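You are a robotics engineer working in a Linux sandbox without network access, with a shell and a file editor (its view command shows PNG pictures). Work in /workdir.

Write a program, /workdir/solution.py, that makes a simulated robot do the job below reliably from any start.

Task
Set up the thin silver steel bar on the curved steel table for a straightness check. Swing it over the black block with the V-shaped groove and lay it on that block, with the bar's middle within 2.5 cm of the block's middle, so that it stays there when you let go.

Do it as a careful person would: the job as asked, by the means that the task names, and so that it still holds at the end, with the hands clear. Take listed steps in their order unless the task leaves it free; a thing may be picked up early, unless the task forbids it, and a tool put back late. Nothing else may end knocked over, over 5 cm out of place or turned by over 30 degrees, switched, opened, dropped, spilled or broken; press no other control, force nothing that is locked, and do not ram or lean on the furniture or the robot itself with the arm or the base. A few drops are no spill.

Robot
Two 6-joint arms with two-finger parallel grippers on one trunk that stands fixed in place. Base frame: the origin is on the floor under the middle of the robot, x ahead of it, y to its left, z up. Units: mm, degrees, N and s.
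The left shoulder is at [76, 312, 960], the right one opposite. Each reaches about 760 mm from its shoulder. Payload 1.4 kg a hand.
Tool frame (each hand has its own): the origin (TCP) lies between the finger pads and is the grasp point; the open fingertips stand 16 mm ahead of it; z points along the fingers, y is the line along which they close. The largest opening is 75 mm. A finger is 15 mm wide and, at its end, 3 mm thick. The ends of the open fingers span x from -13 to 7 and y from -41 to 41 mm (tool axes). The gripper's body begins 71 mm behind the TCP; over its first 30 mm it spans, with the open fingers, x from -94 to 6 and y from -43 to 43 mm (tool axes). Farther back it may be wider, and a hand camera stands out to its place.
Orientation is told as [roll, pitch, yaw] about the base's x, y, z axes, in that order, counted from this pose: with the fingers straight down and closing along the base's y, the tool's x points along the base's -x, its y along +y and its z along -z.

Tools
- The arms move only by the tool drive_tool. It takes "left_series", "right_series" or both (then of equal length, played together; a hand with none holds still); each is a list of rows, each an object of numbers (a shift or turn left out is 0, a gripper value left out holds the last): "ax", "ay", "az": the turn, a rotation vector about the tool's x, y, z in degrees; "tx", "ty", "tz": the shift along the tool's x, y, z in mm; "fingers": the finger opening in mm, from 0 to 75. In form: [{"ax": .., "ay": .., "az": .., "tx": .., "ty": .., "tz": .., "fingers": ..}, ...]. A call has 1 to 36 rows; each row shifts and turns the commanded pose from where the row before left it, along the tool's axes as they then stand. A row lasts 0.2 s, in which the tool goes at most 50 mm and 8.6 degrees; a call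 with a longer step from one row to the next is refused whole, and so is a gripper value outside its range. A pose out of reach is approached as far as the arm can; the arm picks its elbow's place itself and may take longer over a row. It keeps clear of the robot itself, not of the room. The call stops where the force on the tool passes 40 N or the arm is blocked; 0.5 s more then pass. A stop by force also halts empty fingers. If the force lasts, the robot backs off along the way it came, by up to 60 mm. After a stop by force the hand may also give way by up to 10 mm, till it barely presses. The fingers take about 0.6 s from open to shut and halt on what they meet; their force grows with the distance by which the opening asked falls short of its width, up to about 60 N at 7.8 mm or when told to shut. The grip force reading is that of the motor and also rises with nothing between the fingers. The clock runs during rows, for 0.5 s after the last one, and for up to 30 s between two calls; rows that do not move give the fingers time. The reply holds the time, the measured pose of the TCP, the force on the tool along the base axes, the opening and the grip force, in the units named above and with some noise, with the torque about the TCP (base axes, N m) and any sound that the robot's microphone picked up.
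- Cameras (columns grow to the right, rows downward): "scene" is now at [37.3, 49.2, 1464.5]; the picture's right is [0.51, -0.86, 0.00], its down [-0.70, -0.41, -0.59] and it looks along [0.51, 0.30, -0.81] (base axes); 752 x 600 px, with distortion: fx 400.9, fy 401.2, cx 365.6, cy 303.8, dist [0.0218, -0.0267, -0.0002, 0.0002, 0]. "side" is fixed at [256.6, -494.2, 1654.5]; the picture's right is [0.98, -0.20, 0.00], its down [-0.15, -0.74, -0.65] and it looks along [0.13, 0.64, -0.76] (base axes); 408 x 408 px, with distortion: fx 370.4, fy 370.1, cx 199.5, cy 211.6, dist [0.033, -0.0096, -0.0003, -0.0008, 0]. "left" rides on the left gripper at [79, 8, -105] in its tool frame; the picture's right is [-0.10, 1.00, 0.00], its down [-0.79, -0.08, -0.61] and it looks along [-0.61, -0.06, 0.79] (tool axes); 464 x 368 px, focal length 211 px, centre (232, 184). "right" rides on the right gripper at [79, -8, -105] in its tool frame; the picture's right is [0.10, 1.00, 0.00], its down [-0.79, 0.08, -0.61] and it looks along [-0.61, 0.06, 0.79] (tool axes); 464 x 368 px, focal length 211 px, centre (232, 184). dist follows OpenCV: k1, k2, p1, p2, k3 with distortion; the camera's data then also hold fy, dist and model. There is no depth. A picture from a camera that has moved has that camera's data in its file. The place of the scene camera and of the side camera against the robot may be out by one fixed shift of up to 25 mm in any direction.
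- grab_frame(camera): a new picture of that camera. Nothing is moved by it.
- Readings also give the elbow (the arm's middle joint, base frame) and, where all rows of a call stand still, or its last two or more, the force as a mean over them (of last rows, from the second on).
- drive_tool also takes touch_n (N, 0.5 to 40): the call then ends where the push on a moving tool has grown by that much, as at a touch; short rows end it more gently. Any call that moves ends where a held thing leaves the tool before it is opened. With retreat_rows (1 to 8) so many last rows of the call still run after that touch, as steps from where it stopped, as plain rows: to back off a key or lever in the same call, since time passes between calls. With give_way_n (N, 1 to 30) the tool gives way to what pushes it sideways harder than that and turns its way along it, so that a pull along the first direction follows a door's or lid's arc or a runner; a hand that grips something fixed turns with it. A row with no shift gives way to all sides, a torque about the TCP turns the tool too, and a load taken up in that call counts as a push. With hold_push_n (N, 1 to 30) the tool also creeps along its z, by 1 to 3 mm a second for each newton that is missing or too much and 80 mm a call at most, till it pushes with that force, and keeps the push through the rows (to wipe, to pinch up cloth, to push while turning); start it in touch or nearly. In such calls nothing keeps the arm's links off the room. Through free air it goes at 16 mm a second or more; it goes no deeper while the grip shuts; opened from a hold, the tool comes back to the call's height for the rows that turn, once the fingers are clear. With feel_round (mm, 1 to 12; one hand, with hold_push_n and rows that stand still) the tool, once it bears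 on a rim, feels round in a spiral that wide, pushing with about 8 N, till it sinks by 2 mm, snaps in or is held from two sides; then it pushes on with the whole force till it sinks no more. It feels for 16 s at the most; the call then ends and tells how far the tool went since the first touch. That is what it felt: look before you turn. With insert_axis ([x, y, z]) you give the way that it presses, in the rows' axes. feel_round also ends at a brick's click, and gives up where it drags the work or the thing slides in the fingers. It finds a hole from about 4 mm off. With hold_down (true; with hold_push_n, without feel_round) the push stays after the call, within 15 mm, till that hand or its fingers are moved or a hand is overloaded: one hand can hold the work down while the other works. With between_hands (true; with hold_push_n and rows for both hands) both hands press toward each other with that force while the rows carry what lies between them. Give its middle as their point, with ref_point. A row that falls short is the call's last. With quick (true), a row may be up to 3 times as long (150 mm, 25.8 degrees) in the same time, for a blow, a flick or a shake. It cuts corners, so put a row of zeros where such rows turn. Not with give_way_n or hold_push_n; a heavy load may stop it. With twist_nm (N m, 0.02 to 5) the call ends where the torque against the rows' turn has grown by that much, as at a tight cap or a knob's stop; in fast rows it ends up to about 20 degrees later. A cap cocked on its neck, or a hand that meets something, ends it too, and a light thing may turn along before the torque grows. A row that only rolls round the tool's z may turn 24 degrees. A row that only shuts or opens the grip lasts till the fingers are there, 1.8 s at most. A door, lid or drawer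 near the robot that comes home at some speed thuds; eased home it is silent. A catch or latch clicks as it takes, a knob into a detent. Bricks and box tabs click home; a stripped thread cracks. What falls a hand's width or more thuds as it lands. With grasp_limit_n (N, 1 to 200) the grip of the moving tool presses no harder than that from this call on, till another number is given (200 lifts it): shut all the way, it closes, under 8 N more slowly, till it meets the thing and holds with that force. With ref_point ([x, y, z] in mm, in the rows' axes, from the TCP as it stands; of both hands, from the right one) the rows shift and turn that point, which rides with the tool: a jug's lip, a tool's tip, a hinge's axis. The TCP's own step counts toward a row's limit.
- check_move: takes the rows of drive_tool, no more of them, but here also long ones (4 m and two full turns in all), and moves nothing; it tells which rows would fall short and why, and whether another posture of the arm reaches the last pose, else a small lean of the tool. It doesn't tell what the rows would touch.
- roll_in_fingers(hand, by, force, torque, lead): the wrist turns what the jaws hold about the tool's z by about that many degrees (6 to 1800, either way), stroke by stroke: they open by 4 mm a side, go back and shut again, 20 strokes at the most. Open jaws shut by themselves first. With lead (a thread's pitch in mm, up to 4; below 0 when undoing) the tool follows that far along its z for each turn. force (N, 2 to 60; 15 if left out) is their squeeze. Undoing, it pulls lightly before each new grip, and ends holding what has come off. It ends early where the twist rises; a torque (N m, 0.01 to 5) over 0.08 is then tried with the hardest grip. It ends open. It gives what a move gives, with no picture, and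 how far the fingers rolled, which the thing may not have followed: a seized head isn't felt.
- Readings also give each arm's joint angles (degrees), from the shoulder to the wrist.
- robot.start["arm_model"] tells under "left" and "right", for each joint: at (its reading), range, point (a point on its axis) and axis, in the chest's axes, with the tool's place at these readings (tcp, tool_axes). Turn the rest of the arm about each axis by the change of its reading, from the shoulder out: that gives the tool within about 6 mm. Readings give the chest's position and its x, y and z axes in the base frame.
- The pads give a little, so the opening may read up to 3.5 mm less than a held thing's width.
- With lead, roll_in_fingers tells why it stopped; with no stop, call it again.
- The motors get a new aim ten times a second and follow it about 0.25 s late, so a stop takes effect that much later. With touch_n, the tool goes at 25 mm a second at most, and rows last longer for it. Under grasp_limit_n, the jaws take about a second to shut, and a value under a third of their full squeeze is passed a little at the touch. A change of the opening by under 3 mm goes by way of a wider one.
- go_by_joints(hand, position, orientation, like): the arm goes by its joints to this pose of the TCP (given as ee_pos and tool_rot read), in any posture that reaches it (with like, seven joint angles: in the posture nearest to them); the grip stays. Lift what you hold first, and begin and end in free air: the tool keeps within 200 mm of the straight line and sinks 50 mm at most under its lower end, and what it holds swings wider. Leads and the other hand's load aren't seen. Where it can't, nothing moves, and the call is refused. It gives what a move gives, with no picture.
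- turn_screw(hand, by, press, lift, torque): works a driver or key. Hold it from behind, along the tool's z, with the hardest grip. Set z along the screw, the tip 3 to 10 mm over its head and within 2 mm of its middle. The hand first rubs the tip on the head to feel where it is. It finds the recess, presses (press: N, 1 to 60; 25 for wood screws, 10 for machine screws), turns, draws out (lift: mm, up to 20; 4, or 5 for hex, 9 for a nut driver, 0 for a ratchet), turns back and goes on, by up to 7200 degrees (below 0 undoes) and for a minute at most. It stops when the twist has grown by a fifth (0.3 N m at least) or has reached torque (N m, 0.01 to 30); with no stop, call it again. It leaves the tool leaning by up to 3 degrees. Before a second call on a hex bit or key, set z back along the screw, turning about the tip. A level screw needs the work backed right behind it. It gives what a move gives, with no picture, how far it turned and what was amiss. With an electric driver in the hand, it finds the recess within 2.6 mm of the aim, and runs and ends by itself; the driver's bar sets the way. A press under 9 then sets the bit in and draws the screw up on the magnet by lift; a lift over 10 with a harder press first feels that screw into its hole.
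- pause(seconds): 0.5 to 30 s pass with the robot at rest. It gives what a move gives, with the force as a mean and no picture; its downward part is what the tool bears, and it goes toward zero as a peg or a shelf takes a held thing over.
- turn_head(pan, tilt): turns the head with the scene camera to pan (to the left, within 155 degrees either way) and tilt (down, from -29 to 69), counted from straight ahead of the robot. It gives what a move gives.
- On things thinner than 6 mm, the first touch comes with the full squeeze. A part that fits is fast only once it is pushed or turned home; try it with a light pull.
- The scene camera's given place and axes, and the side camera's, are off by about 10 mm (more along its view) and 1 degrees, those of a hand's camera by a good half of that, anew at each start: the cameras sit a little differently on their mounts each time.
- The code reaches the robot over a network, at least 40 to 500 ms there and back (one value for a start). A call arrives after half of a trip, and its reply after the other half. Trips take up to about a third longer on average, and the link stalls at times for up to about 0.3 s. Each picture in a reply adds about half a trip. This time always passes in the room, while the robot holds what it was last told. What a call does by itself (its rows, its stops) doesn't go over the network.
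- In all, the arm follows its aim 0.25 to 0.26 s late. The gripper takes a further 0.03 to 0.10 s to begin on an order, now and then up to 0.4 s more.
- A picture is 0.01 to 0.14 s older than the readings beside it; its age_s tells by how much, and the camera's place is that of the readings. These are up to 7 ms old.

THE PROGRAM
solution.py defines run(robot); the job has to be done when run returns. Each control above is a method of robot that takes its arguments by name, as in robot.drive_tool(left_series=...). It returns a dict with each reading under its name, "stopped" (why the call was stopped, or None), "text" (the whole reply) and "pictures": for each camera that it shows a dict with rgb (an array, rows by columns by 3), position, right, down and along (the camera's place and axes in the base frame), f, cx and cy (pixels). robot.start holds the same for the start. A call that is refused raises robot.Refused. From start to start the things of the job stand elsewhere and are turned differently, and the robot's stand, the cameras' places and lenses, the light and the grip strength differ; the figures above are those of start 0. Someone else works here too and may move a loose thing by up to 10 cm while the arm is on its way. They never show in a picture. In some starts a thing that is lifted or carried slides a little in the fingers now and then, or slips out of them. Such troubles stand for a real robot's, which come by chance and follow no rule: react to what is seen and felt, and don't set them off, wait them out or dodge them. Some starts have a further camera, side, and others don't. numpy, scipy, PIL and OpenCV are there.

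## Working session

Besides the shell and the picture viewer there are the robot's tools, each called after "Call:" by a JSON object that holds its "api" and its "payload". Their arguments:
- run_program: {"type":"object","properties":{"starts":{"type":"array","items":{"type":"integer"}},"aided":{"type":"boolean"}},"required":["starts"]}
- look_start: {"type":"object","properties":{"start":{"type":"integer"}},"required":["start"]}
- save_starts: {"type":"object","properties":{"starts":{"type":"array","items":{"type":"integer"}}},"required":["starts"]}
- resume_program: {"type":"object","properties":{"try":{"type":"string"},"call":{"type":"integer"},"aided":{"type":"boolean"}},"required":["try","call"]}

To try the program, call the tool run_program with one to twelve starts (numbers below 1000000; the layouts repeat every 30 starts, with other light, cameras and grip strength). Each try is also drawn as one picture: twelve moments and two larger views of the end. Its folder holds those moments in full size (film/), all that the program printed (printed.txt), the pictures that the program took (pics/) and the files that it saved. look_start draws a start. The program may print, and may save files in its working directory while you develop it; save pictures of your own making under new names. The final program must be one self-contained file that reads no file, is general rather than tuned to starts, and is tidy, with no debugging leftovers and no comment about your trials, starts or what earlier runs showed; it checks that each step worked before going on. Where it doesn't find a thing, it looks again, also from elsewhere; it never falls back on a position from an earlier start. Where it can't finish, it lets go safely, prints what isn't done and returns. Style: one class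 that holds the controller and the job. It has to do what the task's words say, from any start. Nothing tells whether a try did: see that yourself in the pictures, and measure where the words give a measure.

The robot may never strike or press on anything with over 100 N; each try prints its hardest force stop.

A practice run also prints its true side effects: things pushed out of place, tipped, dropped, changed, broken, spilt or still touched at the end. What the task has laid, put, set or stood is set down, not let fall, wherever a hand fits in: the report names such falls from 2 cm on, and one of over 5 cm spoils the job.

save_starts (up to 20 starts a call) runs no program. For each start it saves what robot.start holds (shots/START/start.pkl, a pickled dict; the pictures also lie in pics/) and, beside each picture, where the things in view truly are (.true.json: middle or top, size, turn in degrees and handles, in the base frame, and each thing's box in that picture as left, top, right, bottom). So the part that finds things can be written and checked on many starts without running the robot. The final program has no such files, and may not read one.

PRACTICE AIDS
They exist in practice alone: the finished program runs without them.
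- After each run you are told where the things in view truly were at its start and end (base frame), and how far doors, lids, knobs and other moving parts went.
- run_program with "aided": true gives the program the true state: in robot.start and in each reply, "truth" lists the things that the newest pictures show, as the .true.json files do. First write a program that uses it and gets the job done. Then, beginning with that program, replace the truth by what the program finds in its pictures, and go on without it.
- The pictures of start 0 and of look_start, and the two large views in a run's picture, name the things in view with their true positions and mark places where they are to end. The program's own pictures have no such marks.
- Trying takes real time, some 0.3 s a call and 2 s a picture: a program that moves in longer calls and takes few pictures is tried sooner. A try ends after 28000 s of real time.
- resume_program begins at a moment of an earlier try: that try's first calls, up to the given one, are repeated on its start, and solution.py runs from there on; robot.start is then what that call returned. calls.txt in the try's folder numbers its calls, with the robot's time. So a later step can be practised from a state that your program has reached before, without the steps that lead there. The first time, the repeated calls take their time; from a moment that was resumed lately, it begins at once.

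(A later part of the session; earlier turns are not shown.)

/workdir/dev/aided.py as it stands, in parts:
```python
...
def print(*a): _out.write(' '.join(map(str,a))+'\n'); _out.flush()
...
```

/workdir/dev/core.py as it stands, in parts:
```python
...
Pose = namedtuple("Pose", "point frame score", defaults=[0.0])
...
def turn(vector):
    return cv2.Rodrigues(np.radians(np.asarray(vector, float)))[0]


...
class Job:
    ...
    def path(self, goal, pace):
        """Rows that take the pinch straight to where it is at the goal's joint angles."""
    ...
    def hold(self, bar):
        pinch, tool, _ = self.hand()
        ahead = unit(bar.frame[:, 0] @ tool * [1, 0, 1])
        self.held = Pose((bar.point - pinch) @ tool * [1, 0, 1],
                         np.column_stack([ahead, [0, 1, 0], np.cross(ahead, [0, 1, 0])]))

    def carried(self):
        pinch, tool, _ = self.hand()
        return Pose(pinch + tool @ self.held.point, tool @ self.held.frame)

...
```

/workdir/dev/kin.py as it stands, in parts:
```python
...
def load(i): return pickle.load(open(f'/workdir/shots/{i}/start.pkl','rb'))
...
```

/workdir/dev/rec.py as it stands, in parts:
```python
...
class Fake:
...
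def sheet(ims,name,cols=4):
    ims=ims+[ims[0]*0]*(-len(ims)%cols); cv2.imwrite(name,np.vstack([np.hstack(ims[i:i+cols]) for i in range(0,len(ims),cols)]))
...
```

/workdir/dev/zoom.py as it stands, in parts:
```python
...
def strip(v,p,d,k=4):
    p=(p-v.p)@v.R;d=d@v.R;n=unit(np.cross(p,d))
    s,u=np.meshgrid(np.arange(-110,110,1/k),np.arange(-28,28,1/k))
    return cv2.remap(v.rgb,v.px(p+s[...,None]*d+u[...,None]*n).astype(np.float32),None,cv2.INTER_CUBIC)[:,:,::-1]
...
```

View /workdir/runs/011_start91/sheet1.png

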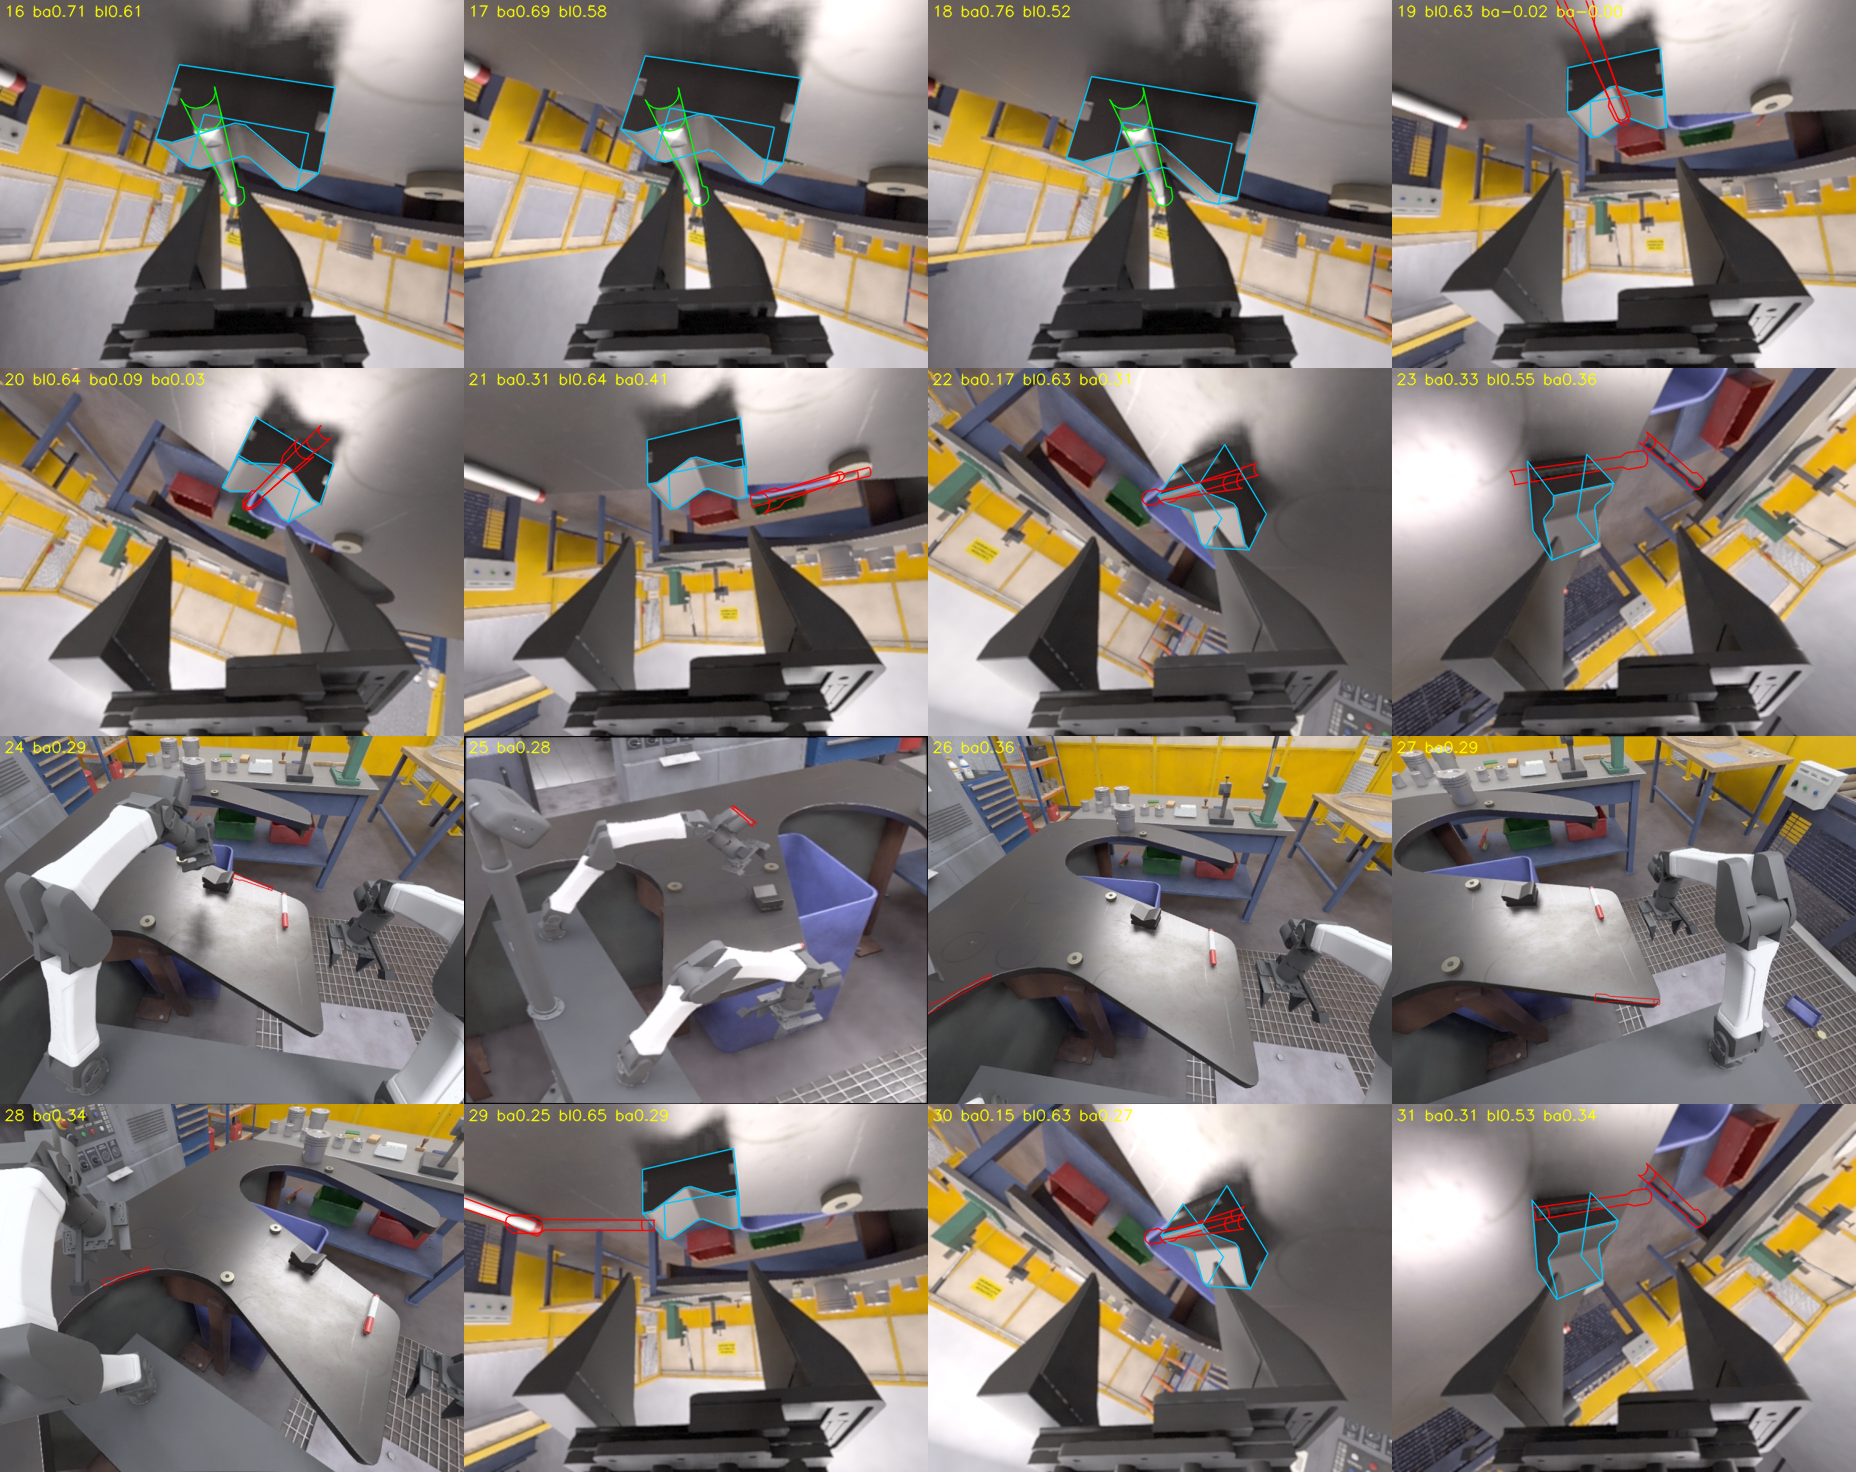

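```bash
cd /workdir; cat dev/rec.py; cat dev/draw.py; cat dev/summ.py; ls runs/011_start91/pics | head -50; ls runs/011_start91/film
```

```text
import sys,time,glob,pickle; sys.path.insert(0,'/workdir/dev')
import numpy as np,cv2
import core
from core import *
exec(open('/workdir/dev/draw.py').read())
np.set_printoptions(precision=0,suppress=True,linewidth=200)
class Fake:
    def __init__(s,start): s.start=start
    def grab_frame(s,camera): return {'pictures':{camera:s.pic}}
def views(d,limit=30,cams=('left',)):
    """yields job, view, truth bar, truth block, index"""
    start,calls=pickle.load(open(d+'/calls.pkl','rb')); j=Job(Fake(start)); T={t['name']:t for t in start.get('truth',[])}; n=-1
    for name,kw,rep in calls:
        for t in rep.get('truth') or []: T[t['name']]=t
        if name!='grab_frame': j.reading=rep; continue
        n+=1
        if n>=limit: break
        cam=kw['camera']
        if cam not in cams: continue
        j.robot.pic=rep['pictures'][cam]; v=j.view(cam); v.rgb=j.robot.pic['rgb']; v.camera=cam
        b,k=T.get('extension bar'),T.get('vee block')
        yield j,v,b and Pose(np.array(b['centre'],float),turn([0,0,b['yaw']+180])),k and Pose(np.array(k['centre'])+11*UP,turn([0,0,k['yaw']+90])),n
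def px(j,v,p): return j.pixels(v,(p-v.point)@v.frame)
def img(v): return np.ascontiguousarray(np.uint8(255*(v.rgb[...,::-1]/255.)**0.7))
def sheet(ims,name,cols=4):
    ims=ims+[ims[0]*0]*(-len(ims)%cols); cv2.imwrite(name,np.vstack([np.hstack(ims[i:i+cols]) for i in range(0,len(ims),cols)]))
def cand_view(j,c):
    j.robot.pic=c['pic'];j.camera_shift=np.ones(3);j.reading=j.robot.start;v=j.view('left');v.point,v.frame=c['vp'];v.rgb=c['pic']['rgb'];return v
def show(cs,name,label):
    from kin import load
    j=Job(Fake(load(0)));ims=[]
    for c in cs:
        v=cand_view(j,c);im=img(v);draw_bar(j,v,im,c['pose']);cv2.putText(im,'%s/%d %s %s'%(c['d'],c['n'],c['k'],label(c)),(4,270),0,.5,(0,255,255),1,cv2.LINE_AA);ims.append(im[:280])
    sheet(ims,name)
def draw_bar(j,v,im,bar,k=1,o=(0,0),col=(0,255,0)):
    p=(bar.point-v.point)@v.frame;d=bar.frame[:,0]@v.frame;n=unit(np.cross(p,d));m=np.cross(n,d)
    px=lambda q:np.int32(np.round(((j.pixels(v,np.array(q))-o+.5)*k-.5)*8))
    prof=[(-75,5.4),(42,5.4),(51,9),(75,9)]
    for s in(-1,1): cv2.polylines(im,[px([p+a*d+s*r*n for a,r in prof])],False,col,1,cv2.LINE_AA,3)
    for a,r in((-75,5.4),(-62,5.4),(75,9)): cv2.polylines(im,[px([p+a*d+r*(np.cos(t)*n+np.sin(t)*m) for t in np.linspace(0,np.pi,9)])],False,col,1,cv2.LINE_AA,3)
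def draw_block(j,v,im,b,k=1,o=(0,0),col=(255,200,0)):
    prof=[(-45,-35),(-45,13),(-35,13),(-3,-5),(3,-5),(35,13),(45,13),(45,-35)]
    px=lambda q:np.int32(np.round(((j.pixels(v,(b.point+np.array(q)@b.frame.T-v.point)@v.frame)-o+.5)*k-.5)*8))
    for x in(-30,30): cv2.polylines(im,[px([(x,y,z) for y,z in prof])],True,col,1,cv2.LINE_AA,3)
    for y in(-45,45): cv2.polylines(im,[px([(-30,y,13),(30,y,13)])],False,col,1,cv2.LINE_AA,3)
import sys,glob,re
for d in sorted(glob.glob('/workdir/runs/'+sys.argv[1]+'_*'),key=lambda x:int(x.split('start')[1])):
    L=open(d+'/trace.txt').read().split('\n')
    ev=[]
    for l in L:
        s=l.strip()
        if 'STOP' in s: ev.append('SLIP' if 'left the tool' in s else 'STOP')
        elif 'out of reach' in s: ev.append('reach')
        elif s.startswith('< plan_grasp'): ev.append('plan'+','.join(re.findall(r'[-\d.]+',re.sub(r'array\(.*?\)|np.float64','',s))[-3:][k][:4] for k in range(3)) if 'None' not in s else 'NOPLAN')
        elif re.match(r'< (pick|seat_bar|lay|bar_is_laid|find_bar|find_block|follow_block|press) False',s): ev.append('-'+s.split()[1])
    errs=re.findall(r'follow_block True held (\[.*?\]) pitch (\S+).*err (\[.*\])','\n'.join(L))[-2:]
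    T=re.findall(r'T bar \[(.*?)\] (\S+) \S+ block \[(.*?)\]','\n'.join(L))
    off=''
    if T:
        import numpy as np
        b,y,k=T[-1];b=np.array(b.split(),float);k=np.array(k.split(),float);y=np.radians(float(y));off='off %+.0f z%.0f'%((b-k)[:2]@[np.cos(y),np.sin(y)],b[2])
    sh=re.findall(r'shift (\[.*?\]) tilt (\[.*?\])','\n'.join(L))
    print(d.split('/')[-1],off,' '.join(ev),'|',*(sh[:1]),*[e[2] for e in errs],errs[-1][:2] if errs else '')
000_left.json
000_left.png
000_right.json
000_right.png
000_scene.json
000_scene.png
000_side.json
000_side.png
001_scene.json
001_scene.png
004_left.json
004_left.png
007_left.json
007_left.png
011_left.json
011_left.png
014_left.json
014_left.png
016_left.json
016_left.png
023_left.json
023_left.png
035_left.json
035_left.png
038_left.json
038_left.png
041_left.json
041_left.png
046_left.json
046_left.png
048_left.json
048_left.png
051_left.json
051_left.png
059_left.json
059_left.png
064_left.json
064_left.png
067_left.json
067_left.png
069_left.json
069_left.png
072_left.json
072_left.png
075_left.json
075_left.png
082_left.json
082_left.png
085_left.json
085_left.png
00_0s.png
01_18s.png
02_46s.png
03_64s.png
04_97s.png
05_123s.png
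06_161s.png
07_202s.png
08_221s.png
09_250s.png
10_320s.png
11_375s.png
```

View /workdir/runs/011_start91/film.png

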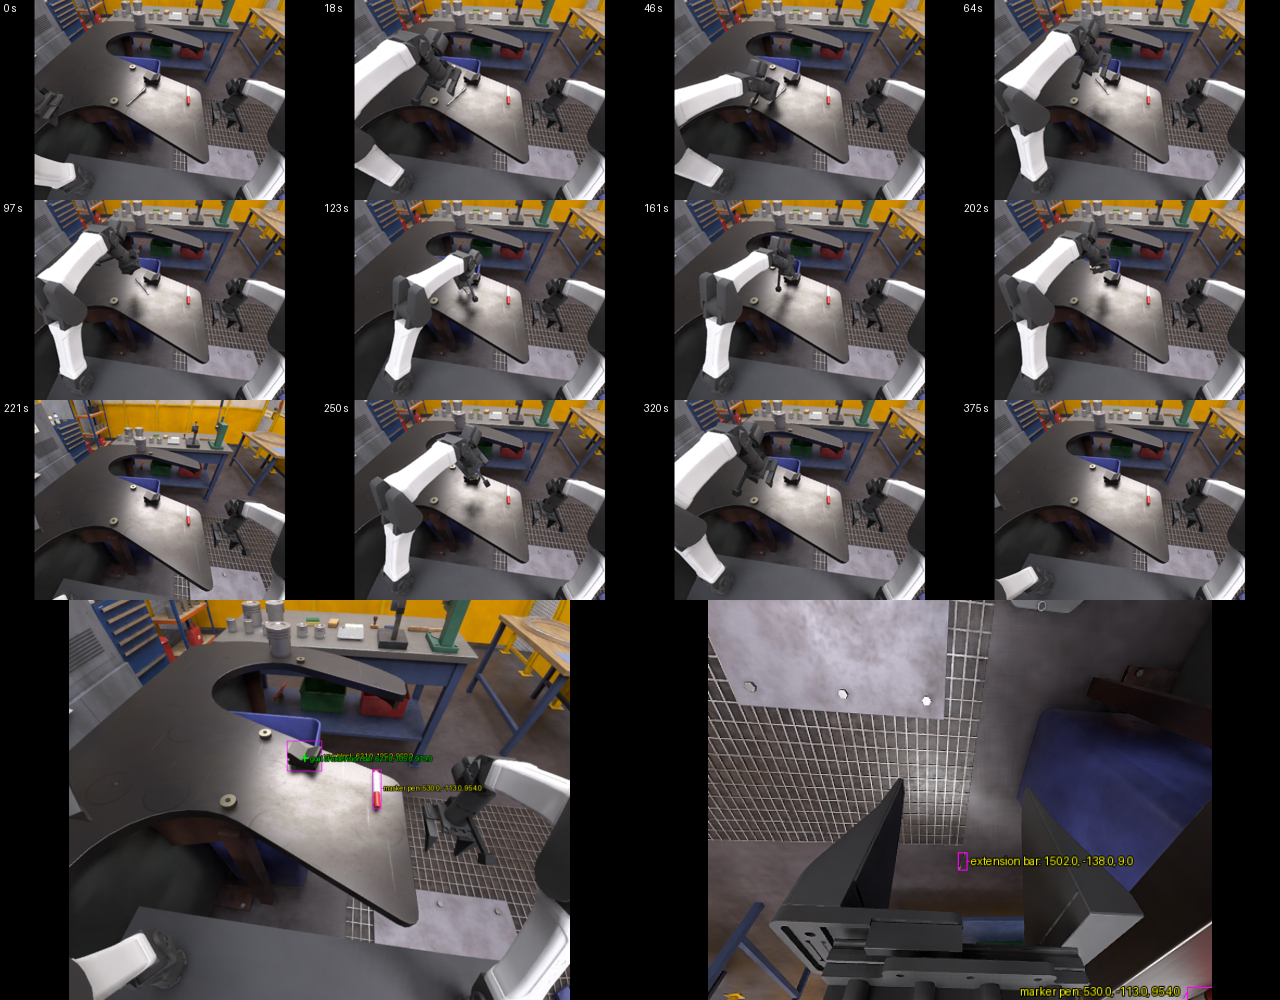

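```bash
cd /workdir; cat > dev/lays.py <<'E'
import sys,glob,pickle,re,numpy as np
rows=[]
for pat in sys.argv[1:]:
  for d in sorted(glob.glob('/workdir/runs/'+pat+'_*'),key=lambda x:int(x.split('start')[1])):
    try: st,calls=pickle.load(open(d+'/calls.pkl','rb'))
    except Exception as e: continue
    T={t['name']:t for t in st.get('truth',[])}; hist=[]; last=st
    for n,kw,r in calls:
        for t in r.get('truth') or []: T[t['name']]=t
        if n!='grab_frame': last=r
        hist.append((n,kw,dict(T),last))
    for i,(n,kw,T,r) in enumerate(hist):
        if n=='drive_tool' and kw['left_series']==[{'fingers':26}] and i>2 and hist[i-1][0]=='grab_frame' and 6<hist[i-1][3]['left_finger_gap']<14:
            b0=hist[i-1][2].get('extension bar');k=T.get('vee block'); b1=hist[min(i+4,len(hist)-1)][2].get('extension bar')
            if not b0 or not k: continue
            y=np.radians(b0['yaw']+180);s=np.array([np.cos(y),np.sin(y),0]);c=np.array(k['centre'])
            if np.linalg.norm((b0['centre']-c)[:2])>50: continue
            from scipy.spatial.transform import Rotation as R
            tool=R.from_euler('xyz',hist[i-1][3]['left_tool_rot'],degrees=True).as_matrix()@np.diag([-1,1,-1])
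            lean=np.degrees(np.arcsin(tool[:,2]@s)); roll=np.degrees(np.arcsin(tool[2,1]))
            a0=(b0['centre']-c)@s; a1=(b1['centre']-c)@s; side=(b0['centre']-c)@np.cross([0,0,1],s)
            dy=(b0['yaw']-k['yaw']-90+90)%180-90
            print(d.split('/')[-1].ljust(13),'lean to socket %+3.0f roll %+3.0f | before along %+3.0f side %+3.0f z %.0f dyaw %+3.0f tilt %2d | after along %+4.0f z %.0f'%(lean,roll,a0,side,b0['centre'][2],dy,b0['tilt'],a1,b1['centre'][2]))
            rows.append((lean,a0,a1))
r=np.array(rows)
for m,n in((r[:,0]>0,'socket ahead'),(r[:,0]<0,'socket behind')): print(n,m.sum(),'before mean %.1f sd %.1f'%(r[m,1].mean(),r[m,1].std()), r[m,1].min(),r[m,1].max())
E
python3 dev/lays.py 007 008 009 010 011; ls runs | cut -c1-3 | uniq -c
```

```text
007_start32   lean to socket +36 roll -16 | before along  +2 side  -1 z 987 dyaw  +1 tilt 26 | after along   +2 z 983
007_start33   lean to socket +35 roll  +2 | before along  +1 side  -0 z 988 dyaw  -1 tilt 15 | after along   +1 z 983
007_start34   lean to socket +30 roll -15 | before along  -4 side  -2 z 988 dyaw  +1 tilt  9 | after along   -4 z 983
007_start35   lean to socket +42 roll  -9 | before along  -0 side  -3 z 986 dyaw  +3 tilt 96 | after along   +0 z 982
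007_start36   lean to socket +28 roll  -9 | before along  +2 side  -2 z 986 dyaw  +1 tilt 12 | after along   +3 z 983
007_start37   lean to socket +31 roll +24 | before along -28 side  +1 z 982 dyaw  -1 tilt 115 | after along  -28 z 980
007_start37   lean to socket -10 roll +27 | before along +33 side  +3 z 1006 dyaw  +2 tilt 80 | after along  +40 z 976
007_start37   lean to socket -35 roll +23 | before along +29 side  -3 z 981 dyaw  -2 tilt 169 | after along  +37 z 978
007_start37   lean to socket -42 roll +23 | before along +15 side  -3 z 980 dyaw  +1 tilt 170 | after along  +15 z 980
007_start38   lean to socket +30 roll +14 | before along  -2 side  +2 z 988 dyaw  -2 tilt 13 | after along   -2 z 983
007_start39   lean to socket +24 roll -11 | before along  +9 side  -3 z 987 dyaw  +1 tilt 75 | after along   +9 z 982
007_start40   lean to socket +27 roll  +7 | before along  -6 side  +2 z 989 dyaw  +0 tilt  5 | after along   -6 z 983
007_start41   lean to socket +37 roll  +1 | before along  +2 side  +1 z 986 dyaw  +1 tilt  8 | after along   +2 z 983
007_start42   lean to socket +22 roll  +2 | before along  +4 side  -1 z 989 dyaw  +1 tilt 23 | after along   +4 z 983
007_start43   lean to socket +30 roll -13 | before along -16 side  -3 z 988 dyaw  +1 tilt 24 | after along  -15 z 982
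008_start37   lean to socket +24 roll +30 | before along -12 side  +4 z 989 dyaw -14 tilt 28 | after along  -12 z 983
008_start39   lean to socket +24 roll -10 | before along  -6 side  -0 z 988 dyaw  -1 tilt 10 | after along   -7 z 983
008_start43   lean to socket +27 roll  -8 | before along  -2 side  -2 z 989 dyaw  -1 tilt 25 | after along   -1 z 983
008_start44   lean to socket +39 roll  -1 | before along  +5 side  -1 z 989 dyaw  +0 tilt 44 | after along   +6 z 982
008_start45   lean to socket +27 roll  +6 | before along -10 side  +1 z 989 dyaw  -1 tilt  6 | after along  -10 z 983
008_start46   lean to socket +29 roll +14 | before along  -5 side  +3 z 988 dyaw  -3 tilt 47 | after along   -5 z 983
008_start47   lean to socket +27 roll  -8 | before along  -4 side  +1 z 988 dyaw  -1 tilt 28 | after along   -4 z 983
008_start48   lean to socket +27 roll  +2 | before along  -2 side  -2 z 986 dyaw  +2 tilt 104 | after along   -1 z 981
008_start49   lean to socket +26 roll  +1 | before along  -7 side  +0 z 988 dyaw  +0 tilt  2 | after along   -7 z 983
008_start60   lean to socket +25 roll  +0 | before along -10 side  -2 z 989 dyaw  -1 tilt  9 | after along  -10 z 983
008_start61   lean to socket +41 roll -13 | before along  +3 side  -0 z 989 dyaw  +1 tilt 19 | after along   +4 z 983
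008_start62   lean to socket +36 roll -14 | before along  -7 side  -1 z 988 dyaw  +1 tilt 18 | after along   -6 z 983
009_start63   lean to socket +33 roll  +1 | before along  -2 side  +2 z 984 dyaw  -2 tilt 88 | after along   -2 z 981
009_start64   lean to socket +33 roll -11 | before along +10 side  +3 z 1007 dyaw  +2 tilt 49 | after along  +52 z 976
009_start64   lean to socket +44 roll  -5 | before along  +3 side  -5 z 985 dyaw  +2 tilt 89 | after along   +3 z 982
009_start65   lean to socket +41 roll  -2 | before along -12 side  -2 z 993 dyaw  +1 tilt 99 | after along  -12 z 981
009_start66   lean to socket +26 roll  -5 | before along  -6 side  -0 z 993 dyaw  +0 tilt  3 | after along   -6 z 983
009_start67   lean to socket +18 roll +24 | before along  -9 side  +1 z 984 dyaw  +2 tilt 53 | after along  -10 z 982
009_start69   lean to socket +21 roll -12 | before along  -2 side  -6 z 996 dyaw  +3 tilt 10 | after along   -2 z 982
009_start70   lean to socket +21 roll  +8 | before along  -5 side  -1 z 984 dyaw  +2 tilt 102 | after along   -5 z 981
009_start71   lean to socket +41 roll  -1 | before along  +4 side  -3 z 980 dyaw  +0 tilt 139 | after along   +4 z 980
009_start72   lean to socket +26 roll  +2 | before along  -2 side  -2 z 992 dyaw  +2 tilt 102 | after along   -1 z 981
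010_start64   lean to socket +35 roll  -4 | before along +21 side  -5 z 983 dyaw  +1 tilt 86 | after along  +37 z 980
010_start73   lean to socket +27 roll  -7 | before along +18 side  +0 z 992 dyaw  +0 tilt 171 | after along  +37 z 977
010_start75   lean to socket +24 roll  +9 | before along  -6 side  +1 z 985 dyaw  +2 tilt 109 | after along   -6 z 980
010_start77   lean to socket +45 roll  -3 | before along +10 side  -2 z 986 dyaw  +0 tilt 174 | after along  +10 z 980
010_start79   lean to socket +22 roll  -0 | before along  -4 side  +1 z 986 dyaw  -1 tilt 94 | after along   -4 z 981
010_start90   lean to socket +20 roll  +1 | before along  -4 side  -3 z 989 dyaw  +1 tilt 17 | after along   -4 z 983
011_start64   lean to socket +26 roll -17 | before along  -5 side  -1 z 989 dyaw  +0 tilt 19 | after along   -6 z 983
011_start68   lean to socket -31 roll +15 | before along  -2 side  -0 z 985 dyaw  -3 tilt 105 | after along   -2 z 981
011_start71   lean to socket +23 roll  +0 | before along  +4 side  -1 z 989 dyaw  +1 tilt  2 | after along   +4 z 983
011_start76   lean to socket +29 roll +15 | before along  -5 side  +4 z 985 dyaw  +0 tilt 11 | after along   -5 z 983
011_start77   lean to socket +25 roll -10 | before along  -4 side  -4 z 988 dyaw  -2 tilt 108 | after along   -3 z 980
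011_start78   lean to socket +29 roll  +0 | before along  -0 side  -5 z 987 dyaw  +2 tilt 101 | after along   -0 z 982
011_start79   lean to socket +27 roll  +1 | before along  +2 side  +1 z 988 dyaw  +1 tilt 21 | after along   +2 z 983
011_start91   lean to socket +41 roll -19 | before along  +9 side  -1 z 989 dyaw  +0 tilt 19 | after along +911 z 9
socket ahead 47 before mean -1.7 sd 8.2 -28.278769619577606 21.35872882675281
socket behind 4 before mean 18.7 sd 13.6 -2.0 32.84985718483007
      1 002
      2 003
      6 004
     12 005
      2 006
     12 007
     12 008
     10 009
     12 010
     10 011
```

```bash
cd /workdir; cat > dev/heldpics.py <<'E'
import sys,re; sys.path.insert(0,'/workdir/dev')
from rec import *
ims=[]
for d in sys.argv[1:]:
    d='/workdir/runs/'+d
    L=open(d+'/trace.txt').read()
    # last follow_block view of the first good seat
    blk=re.findall(r'> follow_block\n\s+VIEW (\d+).*?T bar \[(.*?)\] (\S+) .*?block \[(.*?)\].*\n.*?fit bar \(.*?\) (\S+) \[(.*?)\] yaw (\S+) pitch (\S+).*\n.*?fit block \(.*?\) (\S+) \[(.*?)\] yaw (\S+) pitch (\S+).*\n.*err (\[.*\])\n\s+< seat_bar True',L)
    if not blk: continue
    b=blk[0];n=int(b[0])
    st,calls=pickle.load(open(d+'/calls.pkl','rb'))
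    pics=[r['pictures'][kw['camera']] for nm,kw,r in calls if nm=='grab_frame']
    im=np.uint8(255*(pics[n]['rgb'][...,::-1]/255.)**0.6)[20:230,130:310]
    im=cv2.resize(im,None,fx=2.5,fy=2.5,interpolation=cv2.INTER_CUBIC)
    tb=np.array(b[1].split(),float);tk=np.array(b[3].split(),float);y=np.radians(float(b[2]));s=np.array([np.cos(y),np.sin(y),0])
    eb=np.array(b[5].split(),float);ek=np.array(b[9].split(),float)
    cv2.putText(im,'%s T%+.0f E%+.0f'%(d[-11:],(tb-tk)@s,(eb-ek)@s),(4,16),0,.55,(0,255,255),1,cv2.LINE_AA);ims.append(im)
sheet(ims,'/tmp/held.png',4)
E
python3 dev/heldpics.py 011_start91 011_start71 011_start79 011_start64 008_start45 008_start60 008_start44 008_start37
```

```text
(no output)
```

View /tmp/held.png

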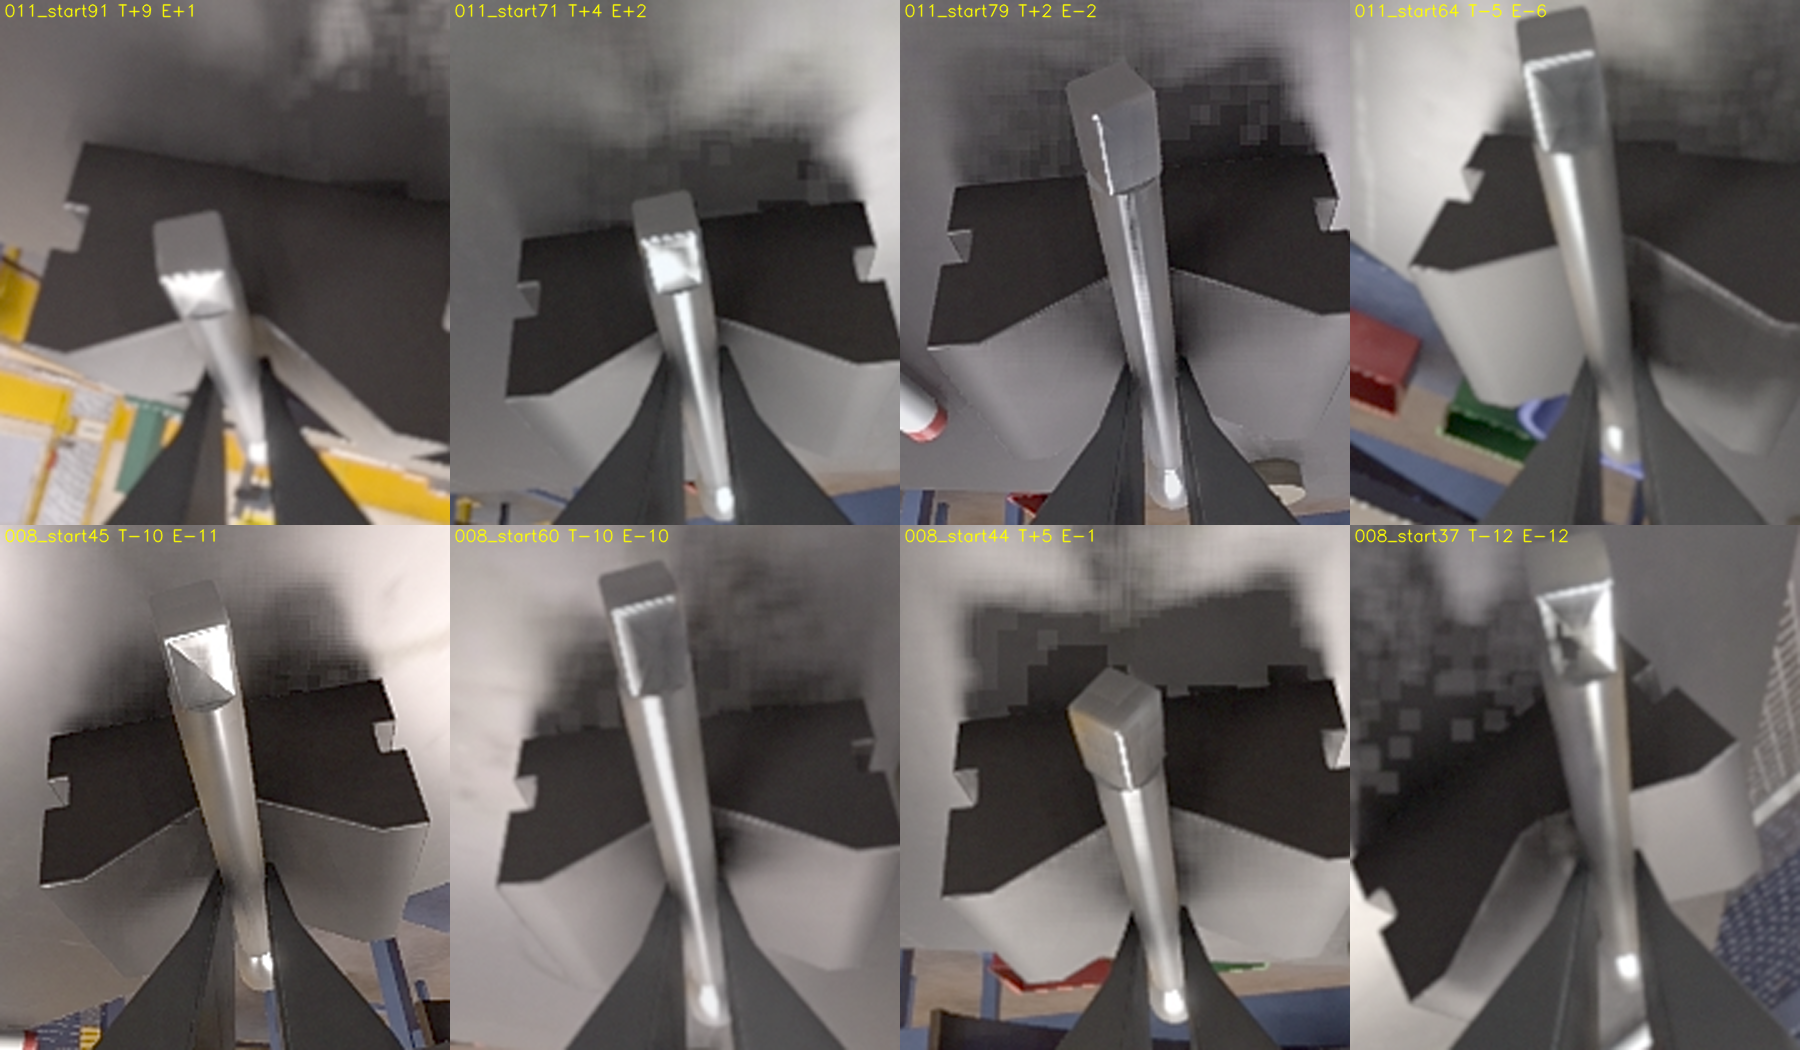

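```bash
cd /workdir; cat > dev/heldset.py <<'E'
import sys,re; sys.path.insert(0,'/workdir/dev')
from rec import *
A=lambda s:np.array(s.split(),float)
def frame(yaw,pitch): return turn([0,0,float(yaw)])@turn([0,-float(pitch),0])
out=[]
for d in sorted(sum([glob.glob('/workdir/runs/%s_*'%p) for p in sys.argv[2:]],[])):
    try: L=open(d+'/trace.txt').read(); st,calls=pickle.load(open(d+'/calls.pkl','rb'))
    except Exception: continue
    m=re.search(r'shift \[(.*?)\] tilt \[(.*?)\]',L)
    if not m: continue
    shift,tilt=A(m[1]),A(m[2])
    grabs=[];last=st
    for nm,kw,r in calls:
        if nm=='grab_frame': grabs.append((r['pictures'][kw['camera']],{k:v for k,v in last.items() if k not in('pictures','text','truth')}))
        else: last=r
    seq=None
    for m in re.finditer(r'VIEW (\d+) left.*?T bar \[(.*?)\] (\S+) (\S+) block \[(.*?)\] (\S+)\n\s+fit bar \(9, 1.2.*?\) (\S+) \[(.*?)\] yaw (\S+) pitch (\S+) moved \[(.*?)\].*\n(?:\s+fit block \(.*?\) (\S+) \[(.*?)\] yaw (\S+) pitch (\S+))?',L):
        n=int(m[1]);f=frame(m[9],m[10])
        v=dict(n=n,pic=grabs[n][0],reading=grabs[n][1],tbar=Pose(A(m[2]),frame(m[3],0)),tblock=A(m[5]),old=Pose(A(m[8]),f,float(m[7])),block=m[12] and Pose(A(m[13]),frame(m[14],m[15]),float(m[12])))
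        if not m[12]:
            seq=dict(d=d[-11:].strip('/'),shift=shift,tilt=tilt,prior=Pose(A(m[8])-f@A(m[11]),frame(m[9],1.7)),views=[v]);out.append(seq)
        elif seq: seq['views'].append(v)
out=[s for s in out if len(s['views'])>1]
for s in out:
    for v in s['views']: v['pic']={k:x for k,x in v['pic'].items()}
pickle.dump(out,open(sys.argv[1],'wb'));print(len(out),sum(len(s['views']) for s in out))
E
python3 dev/heldset.py /tmp/held.pkl 007 008 009 010 011
cat > dev/heldeval.py <<'E'
import sys; sys.path.insert(0,'/workdir/dev')
from rec import *
from kin import load
S=pickle.load(open('/tmp/held.pkl','rb'))
j=Job(Fake(load(0)))
for s in S:
    j.arm_tilt=s['tilt'];j.camera_shift=s['shift']+1e-6;j.reading=s['views'][0]['reading'];j.hold(s['prior']);h0=j.held
    lean=np.degrees(np.arcsin(h0.frame[2,0]))
    o=[];p=[]
    for v in s['views'][1:]:
        j.reading=v['reading'];j.held=h0;a=v['tbar'].frame[:,0];T=(v['tbar'].point-v['tblock'])@a
        o.append(T-(v['old'].point-v['block'].point)@a);p.append(T-(j.carried().point-v['block'].point)@a)
    print(s['d'],'lean %+3.0f'%lean,'st %+3.0f'%(h0.point@h0.frame[:,0]),'fit err',np.array(o),'prior err',np.array(p))
E
python3 dev/heldeval.py
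```

```text
14 172
010_start64 lean +29 st  -1 fit err [29. 29. 22. 29. 27. 27.] prior err [69. 69. 70. 69. 68. 68.]
010_start73 lean +23 st  +5 fit err [-2. -1.  1. -1.  4.  8.  6.  6. -1. -1. -4. -5. -3. -4. -4. -5. 16. 16. 17. 14.] prior err [ 6.  7.  6.  5.  5.  5.  5.  4.  5.  4.  4.  6.  4.  6.  5.  7. 12. 10. 10. 10.]
010_start75 lean +24 st  +7 fit err [-1. -1. -1.] prior err [10.  9. 10.]
010_start77 lean +24 st  +1 fit err [ 12.  -5.  -8. -11. -10.  -5.  -2.  -8. -12.  -4.   2.   6.  14.  22.  21.  22.  24.  23.  22.  25.  -5.  -1.  -1.   4.   1.  -1.  -3.  -1.  -1.  -1.  -2.  -3.  -2.   4.   1.  -3.  -3.  -1.   3.
   1.   2.   1.   1.   2.   0.   1.  -0.   3.   2.   2.   2.   1.   1.  -1.   0.  -1.   1.   6.   3.   1.  -5.   4.   4.   6.   6.   0.  10.  11.   7.  12.   0.  -1.   0.   1.   0.  -2.   5.   1.
   2.   1.   3.   2.   2.   2.  -0.   1.   9.  10.   7.  13.  17.  17.] prior err [10. 10.  9.  9.  9. 10. 13. 10. 10. 10. 11. 12. 11. 11.  9.  9. 10.  9. 10. 10.  2.  1.  1.  2.  1.  1.  1.  3.  2.  1.  2.  2.  3.  0.  2.  0.  5.  5.  6.  4.  5.  5.  5.  6.  5.  4.  5.  5.  3.
  3.  4.  4.  5.  3.  9.  9. 10.  9.  9.  8.  8. 10.  8.  9.  9.  8.  7.  7.  7.  7.  9.  8.  9.  9.  8.  8. 10.  8.  9.  8.  9.  7.  8.  8.  7.  8.  6.  6.  6.  6.  7.  6.]
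010_start79 lean +24 st  +1 fit err [2. 2. 1.] prior err [-25. -25. -25.]
010_start90 lean +24 st  +3 fit err [0. 2. 1.] prior err [-0. -2. -2.]
011_start64 lean +30 st  -6 fit err [-1. -2.  0.  0.  1. -1.  0.  1.] prior err [-7. -8. -7. -7. -7. -9. -8. -8.]
011_start68 lean -27 st  -1 fit err [ 0. -1. -0.] prior err [-0.  0. -1.]
011_start71 lean +23 st +24 fit err [6. 3. 3.] prior err [4. 3. 6.]
011_start76 lean +27 st +37 fit err [ 5.  2. -2.] prior err [3. 3. 0.]
011_start77 lean +24 st  +1 fit err [4. 3. 1.] prior err [2. 2. 1.]
011_start78 lean +24 st  -4 fit err [6. 3. 4.] prior err [-6. -7. -6.]
011_start79 lean +23 st  +4 fit err [5. 5. 4.] prior err [ 1. -1.  0.]
011_start91 lean +37 st +18 fit err [ 5. 10. 10.  8.  9.] prior err [-1. -1. -1. -2. -1.]
```

```bash
cd /workdir; grep -n -A3 "VIEW" runs/008_start44/trace.txt | tail -32 | cut -c1-170; grep -n -B3 -A12 "< straddle" runs/010_start79/trace.txt | tail -60 | cut -c1-170
```

```text
31-      fit bar (14, 9, 8, 0, 3, 4) 0.72 [575 377 967] yaw 150 pitch -4 moved [-13 5 -1] 1.6s
32-    move [566 387 990] err [-0 -0 -5] [-1 0 -0] q [-14 33 63 53 70 -39] calls 1 True
--
35:    VIEW 6 left call 18 t None | T bar [564 391 954] -30 45 block [570 151 969] 178
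36-      fit bar (10, 1.2, 2, 0, 3.5, 0.7) 0.75 [571 391 976] yaw -30 pitch 8 moved [3 -0 1] 0.6s
37-    move [573 391 1060] err [3 -0 -2] [3 -3 -0] q [-13 38 40 67 73 -40] calls 2 True
38-  < pick True held [0 -0 -2] pitch 23 gap 9.8
--
43:        VIEW 7 left call 22 t None | T bar [539 151 1039] -3 57 block [570 151 969] 178
44-          fit bar (8, 1.2, 2, 0, 3.5, 0.7) 0.64 [541 136 1067] yaw -2 pitch -3 moved [-7 -0 -1] 2.0s
45-          fit block (15, 15, 15, 5, 5, 6) 0.53 [580 136 1004] yaw -3 pitch 1 moved [1 3 4] 2.0s
46-      < follow_block True held [7 -0 -4] pitch 30 gap 9.8 err [-34 -2 63]
--
49:        VIEW 8 left call 24 t None | T bar [568 156 1003] -3 45 block [570 151 969] 178
50-          fit bar (8, 1.2, 2, 0, 3.5, 0.7) 0.77 [570 138 1032] yaw -3 pitch 0 moved [-0 0 0] 0.6s
51-          fit block (15, 15, 15, 5, 5, 6) 0.57 [580 133 1006] yaw -3 pitch 1 moved [0 -4 1] 1.0s
52-      < follow_block True held [8 0 -4] pitch 30 gap 9.8 err [-6 5 27]
--
55:        VIEW 9 left call 26 t None | T bar [573 150 989] -3 45 block [570 151 969] 177
56-          fit bar (8, 1.2, 2, 0, 3.5, 0.7) 0.82 [573 132 1019] yaw -3 pitch 0 moved [-0 0 -0] 2.0s
57-          fit block (15, 15, 15, 5, 5, 6) 0.58 [577 133 1007] yaw -2 pitch 1 moved [-2 0 1] 3.4s
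58-      < follow_block True held [8 0 -4] pitch 30 gap 9.8 err [0 -2 12]
--
62:        VIEW 10 left call 28 t None | T bar [575 150 989] -3 44 block [570 151 969] 177
63-          fit bar (8, 1.2, 2, 0, 3.5, 0.7) 0.81 [576 132 1017] yaw -3 pitch 2 moved [2 -0 -0] 1.7s
64-          fit block (15, 15, 15, 5, 5, 6) 0.60 [577 133 1006] yaw -4 pitch 1 moved [-0 0 -1] 1.5s
65-      < follow_block True held [6 -0 -3] pitch 29 gap 9.8 err [4 -1 12]
--
71:    VIEW 11 left call 33 t None | T bar [576 153 982] -4 76 block [570 151 969] 177
72-      fit block (15, 15, 15, 5, 5, 6) 0.62 [579 136 1004] yaw -5 pitch 1 moved [2 3 -2] 1.0s
73-      fit bar (25, 1.5, 2, 0, 1.5, 1) 0.85 [583 135 1006] yaw -3 pitch 2 moved [5 -1 2] 0.6s
74-      fit bar (25, 1.5, 2, 0, 1.5, 1) 0.74 [592 134 1005] yaw 176 pitch -2 moved [-13 2 1] 0.6s
143-    move [460 357 1071] err [2 0 -1] [5 -12 2] q [-10 15 67 75 73 -68] calls 1 True
144-    VIEW 19 left call 72 t None | T bar [482 298 953] 3 79 block [489 229 969] 171
145-      fit bar (100, 100, 10, 0, 3, 400) 0.98 [485 301 961] yaw 3 pitch 1 moved [-9 4 4] 1.0s
146-      fit block (15, 15, 15, 5, 5, 6) 0.55 [493 229 983] yaw -9 pitch 2 moved [1 -1 -1] 590.3s
147-      fit bar (45, 45, 12, 0, 12, 400) 1.01 [485 302 962] yaw 3 pitch -0 moved [-8 73 -21] 2.5s
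148-  < find_bar True 
149-  > plan_grasp
150-  < plan_grasp (array([ 1.,  0., -0.]), 18, np.float64(7.574971528069311), 28) 
151-  > pick  18 7.574971528069311 28
--
167-    > straddle 
168-      > press 917.274536302921
169-      < press True [502 298 982][6 -0 6]
170:    < straddle True 
171-  < pick False 
172-  > find_bar 
173-    move [501 298 1043] err [0 0 -1] [-1 -3 0] q [0 29 53 75 91 5] calls 1 True
174-    move [450 357 1071] err [2 1 -6] [5 -11 2] q [-10 13 70 75 73 -68] calls 1 True
175-    VIEW 23 left call 88 t None | T bar [482 298 953] 3 79 block [490 229 969] 170
176-      fit bar (100, 100, 10, 0, 3, 400) 1.00 [486 300 960] yaw 5 pitch 3 moved [1 3 4] 2.9s
177-      fit block (15, 15, 15, 5, 5, 6) 0.51 [494 230 983] yaw -10 pitch 0 moved [1 1 0] 4.5s
178-      fit bar (45, 45, 12, 0, 12, 400) 1.03 [484 303 964] yaw 2 pitch -1 moved [-10 73 -20] 2.6s
179-  < find_bar True 
180-  > plan_grasp
181-  < plan_grasp (array([ 1.,  0., -0.]), 25, np.float64(-40.42502847193069), 42) 
182-  > pick  25 -40.42502847193069 42
--
198-    > straddle 
199-      > press 914.4475717486929
200-      < press True [448 292 971][1 -1 6]
201:    < straddle True 
202-  < pick False 
203-  > find_bar 
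204-    move [453 296 1043] err [-1 -1 -9] [-0 0 -0] q [2 12 79 62 94 6] calls 1 True
205-    move [455 236 1071] err [0 -0 -1] [-6 -12 -2] q [11 14 68 76 107 68] calls 1 True
206-    VIEW 27 left call 103 t None | T bar [484 301 952] 1 90 block [491 228 969] 170
207-      fit bar (100, 100, 10, 0, 3, 400) 0.75 [489 300 957] yaw 1 pitch 5 moved [-1 4 1] 2.0s
208-      fit block (15, 15, 15, 5, 5, 6) 0.60 [496 227 984] yaw -10 pitch -1 moved [2 -3 0] 1.9s
209-      fit bar (45, 45, 12, 0, 12, 400) 0.70 [473 280 978] yaw -175 pitch -1 moved [-23 53 -6] 2.2s
210-    move [456 357 1072] err [-1 -1 -3] [5 -12 2] q [-10 14 69 75 73 -68] calls 1 True
211-    VIEW 28 left call 105 t None | T bar [484 301 952] 1 90 block [491 228 969] 170
212-      fit bar (100, 100, 10, 0, 3, 400) 1.03 [500 293 949] yaw 1 pitch 1 moved [9 -3 -8] 1.5s
213-      fit block (15, 15, 15, 5, 5, 6) 0.52 [497 225 980] yaw -9 pitch 0 moved [2 -2 -4] 1.7s
--
234-    > straddle 
235-      > press 918.3371234506415
236-      < press True [512 304 959][6 0 7]
237:    < straddle True 
238-    VIEW 32 left call 118 t None | T bar [484 302 952] 1 94 block [491 228 969] 170
239-      fit bar (10, 1.2, 6, 0, 7, 0.7) 0.80 [487 301 956] yaw 3 pitch 3 moved [2 0 -2] 1.0s
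240-    move [512 302 1040] err [-2 1 -9] [-0 -1 0] q [-0 32 50 75 91 2] calls 1 True
241-  < pick True held [24 0 -6] pitch 17 gap 10.2
242-  > lay
243-    > seat_bar
244-      move [494 225 1042] err [2 1 -11] [-2 -2 0] q [9 31 52 75 90 1] calls 1 True
245-      > follow_block
246-        VIEW 33 left call 121 t None | T bar [469 234 1023] -10 95 block [491 228 969] 170
247-          fit bar (9, 1.2, 2, 0, 3.5, 0.7) 0.81 [472 229 1028] yaw -9 pitch 2 moved [-0 -0 0] 1.9s
248-          fit block (15, 15, 15, 5, 5, 6) 0.62 [496 225 983] yaw -10 pitch 1 moved [-1 0 3] 1.8s
249-      < follow_block True held [25 -0 -6] pitch 18 gap 10.2 err [-21 0 45]
```

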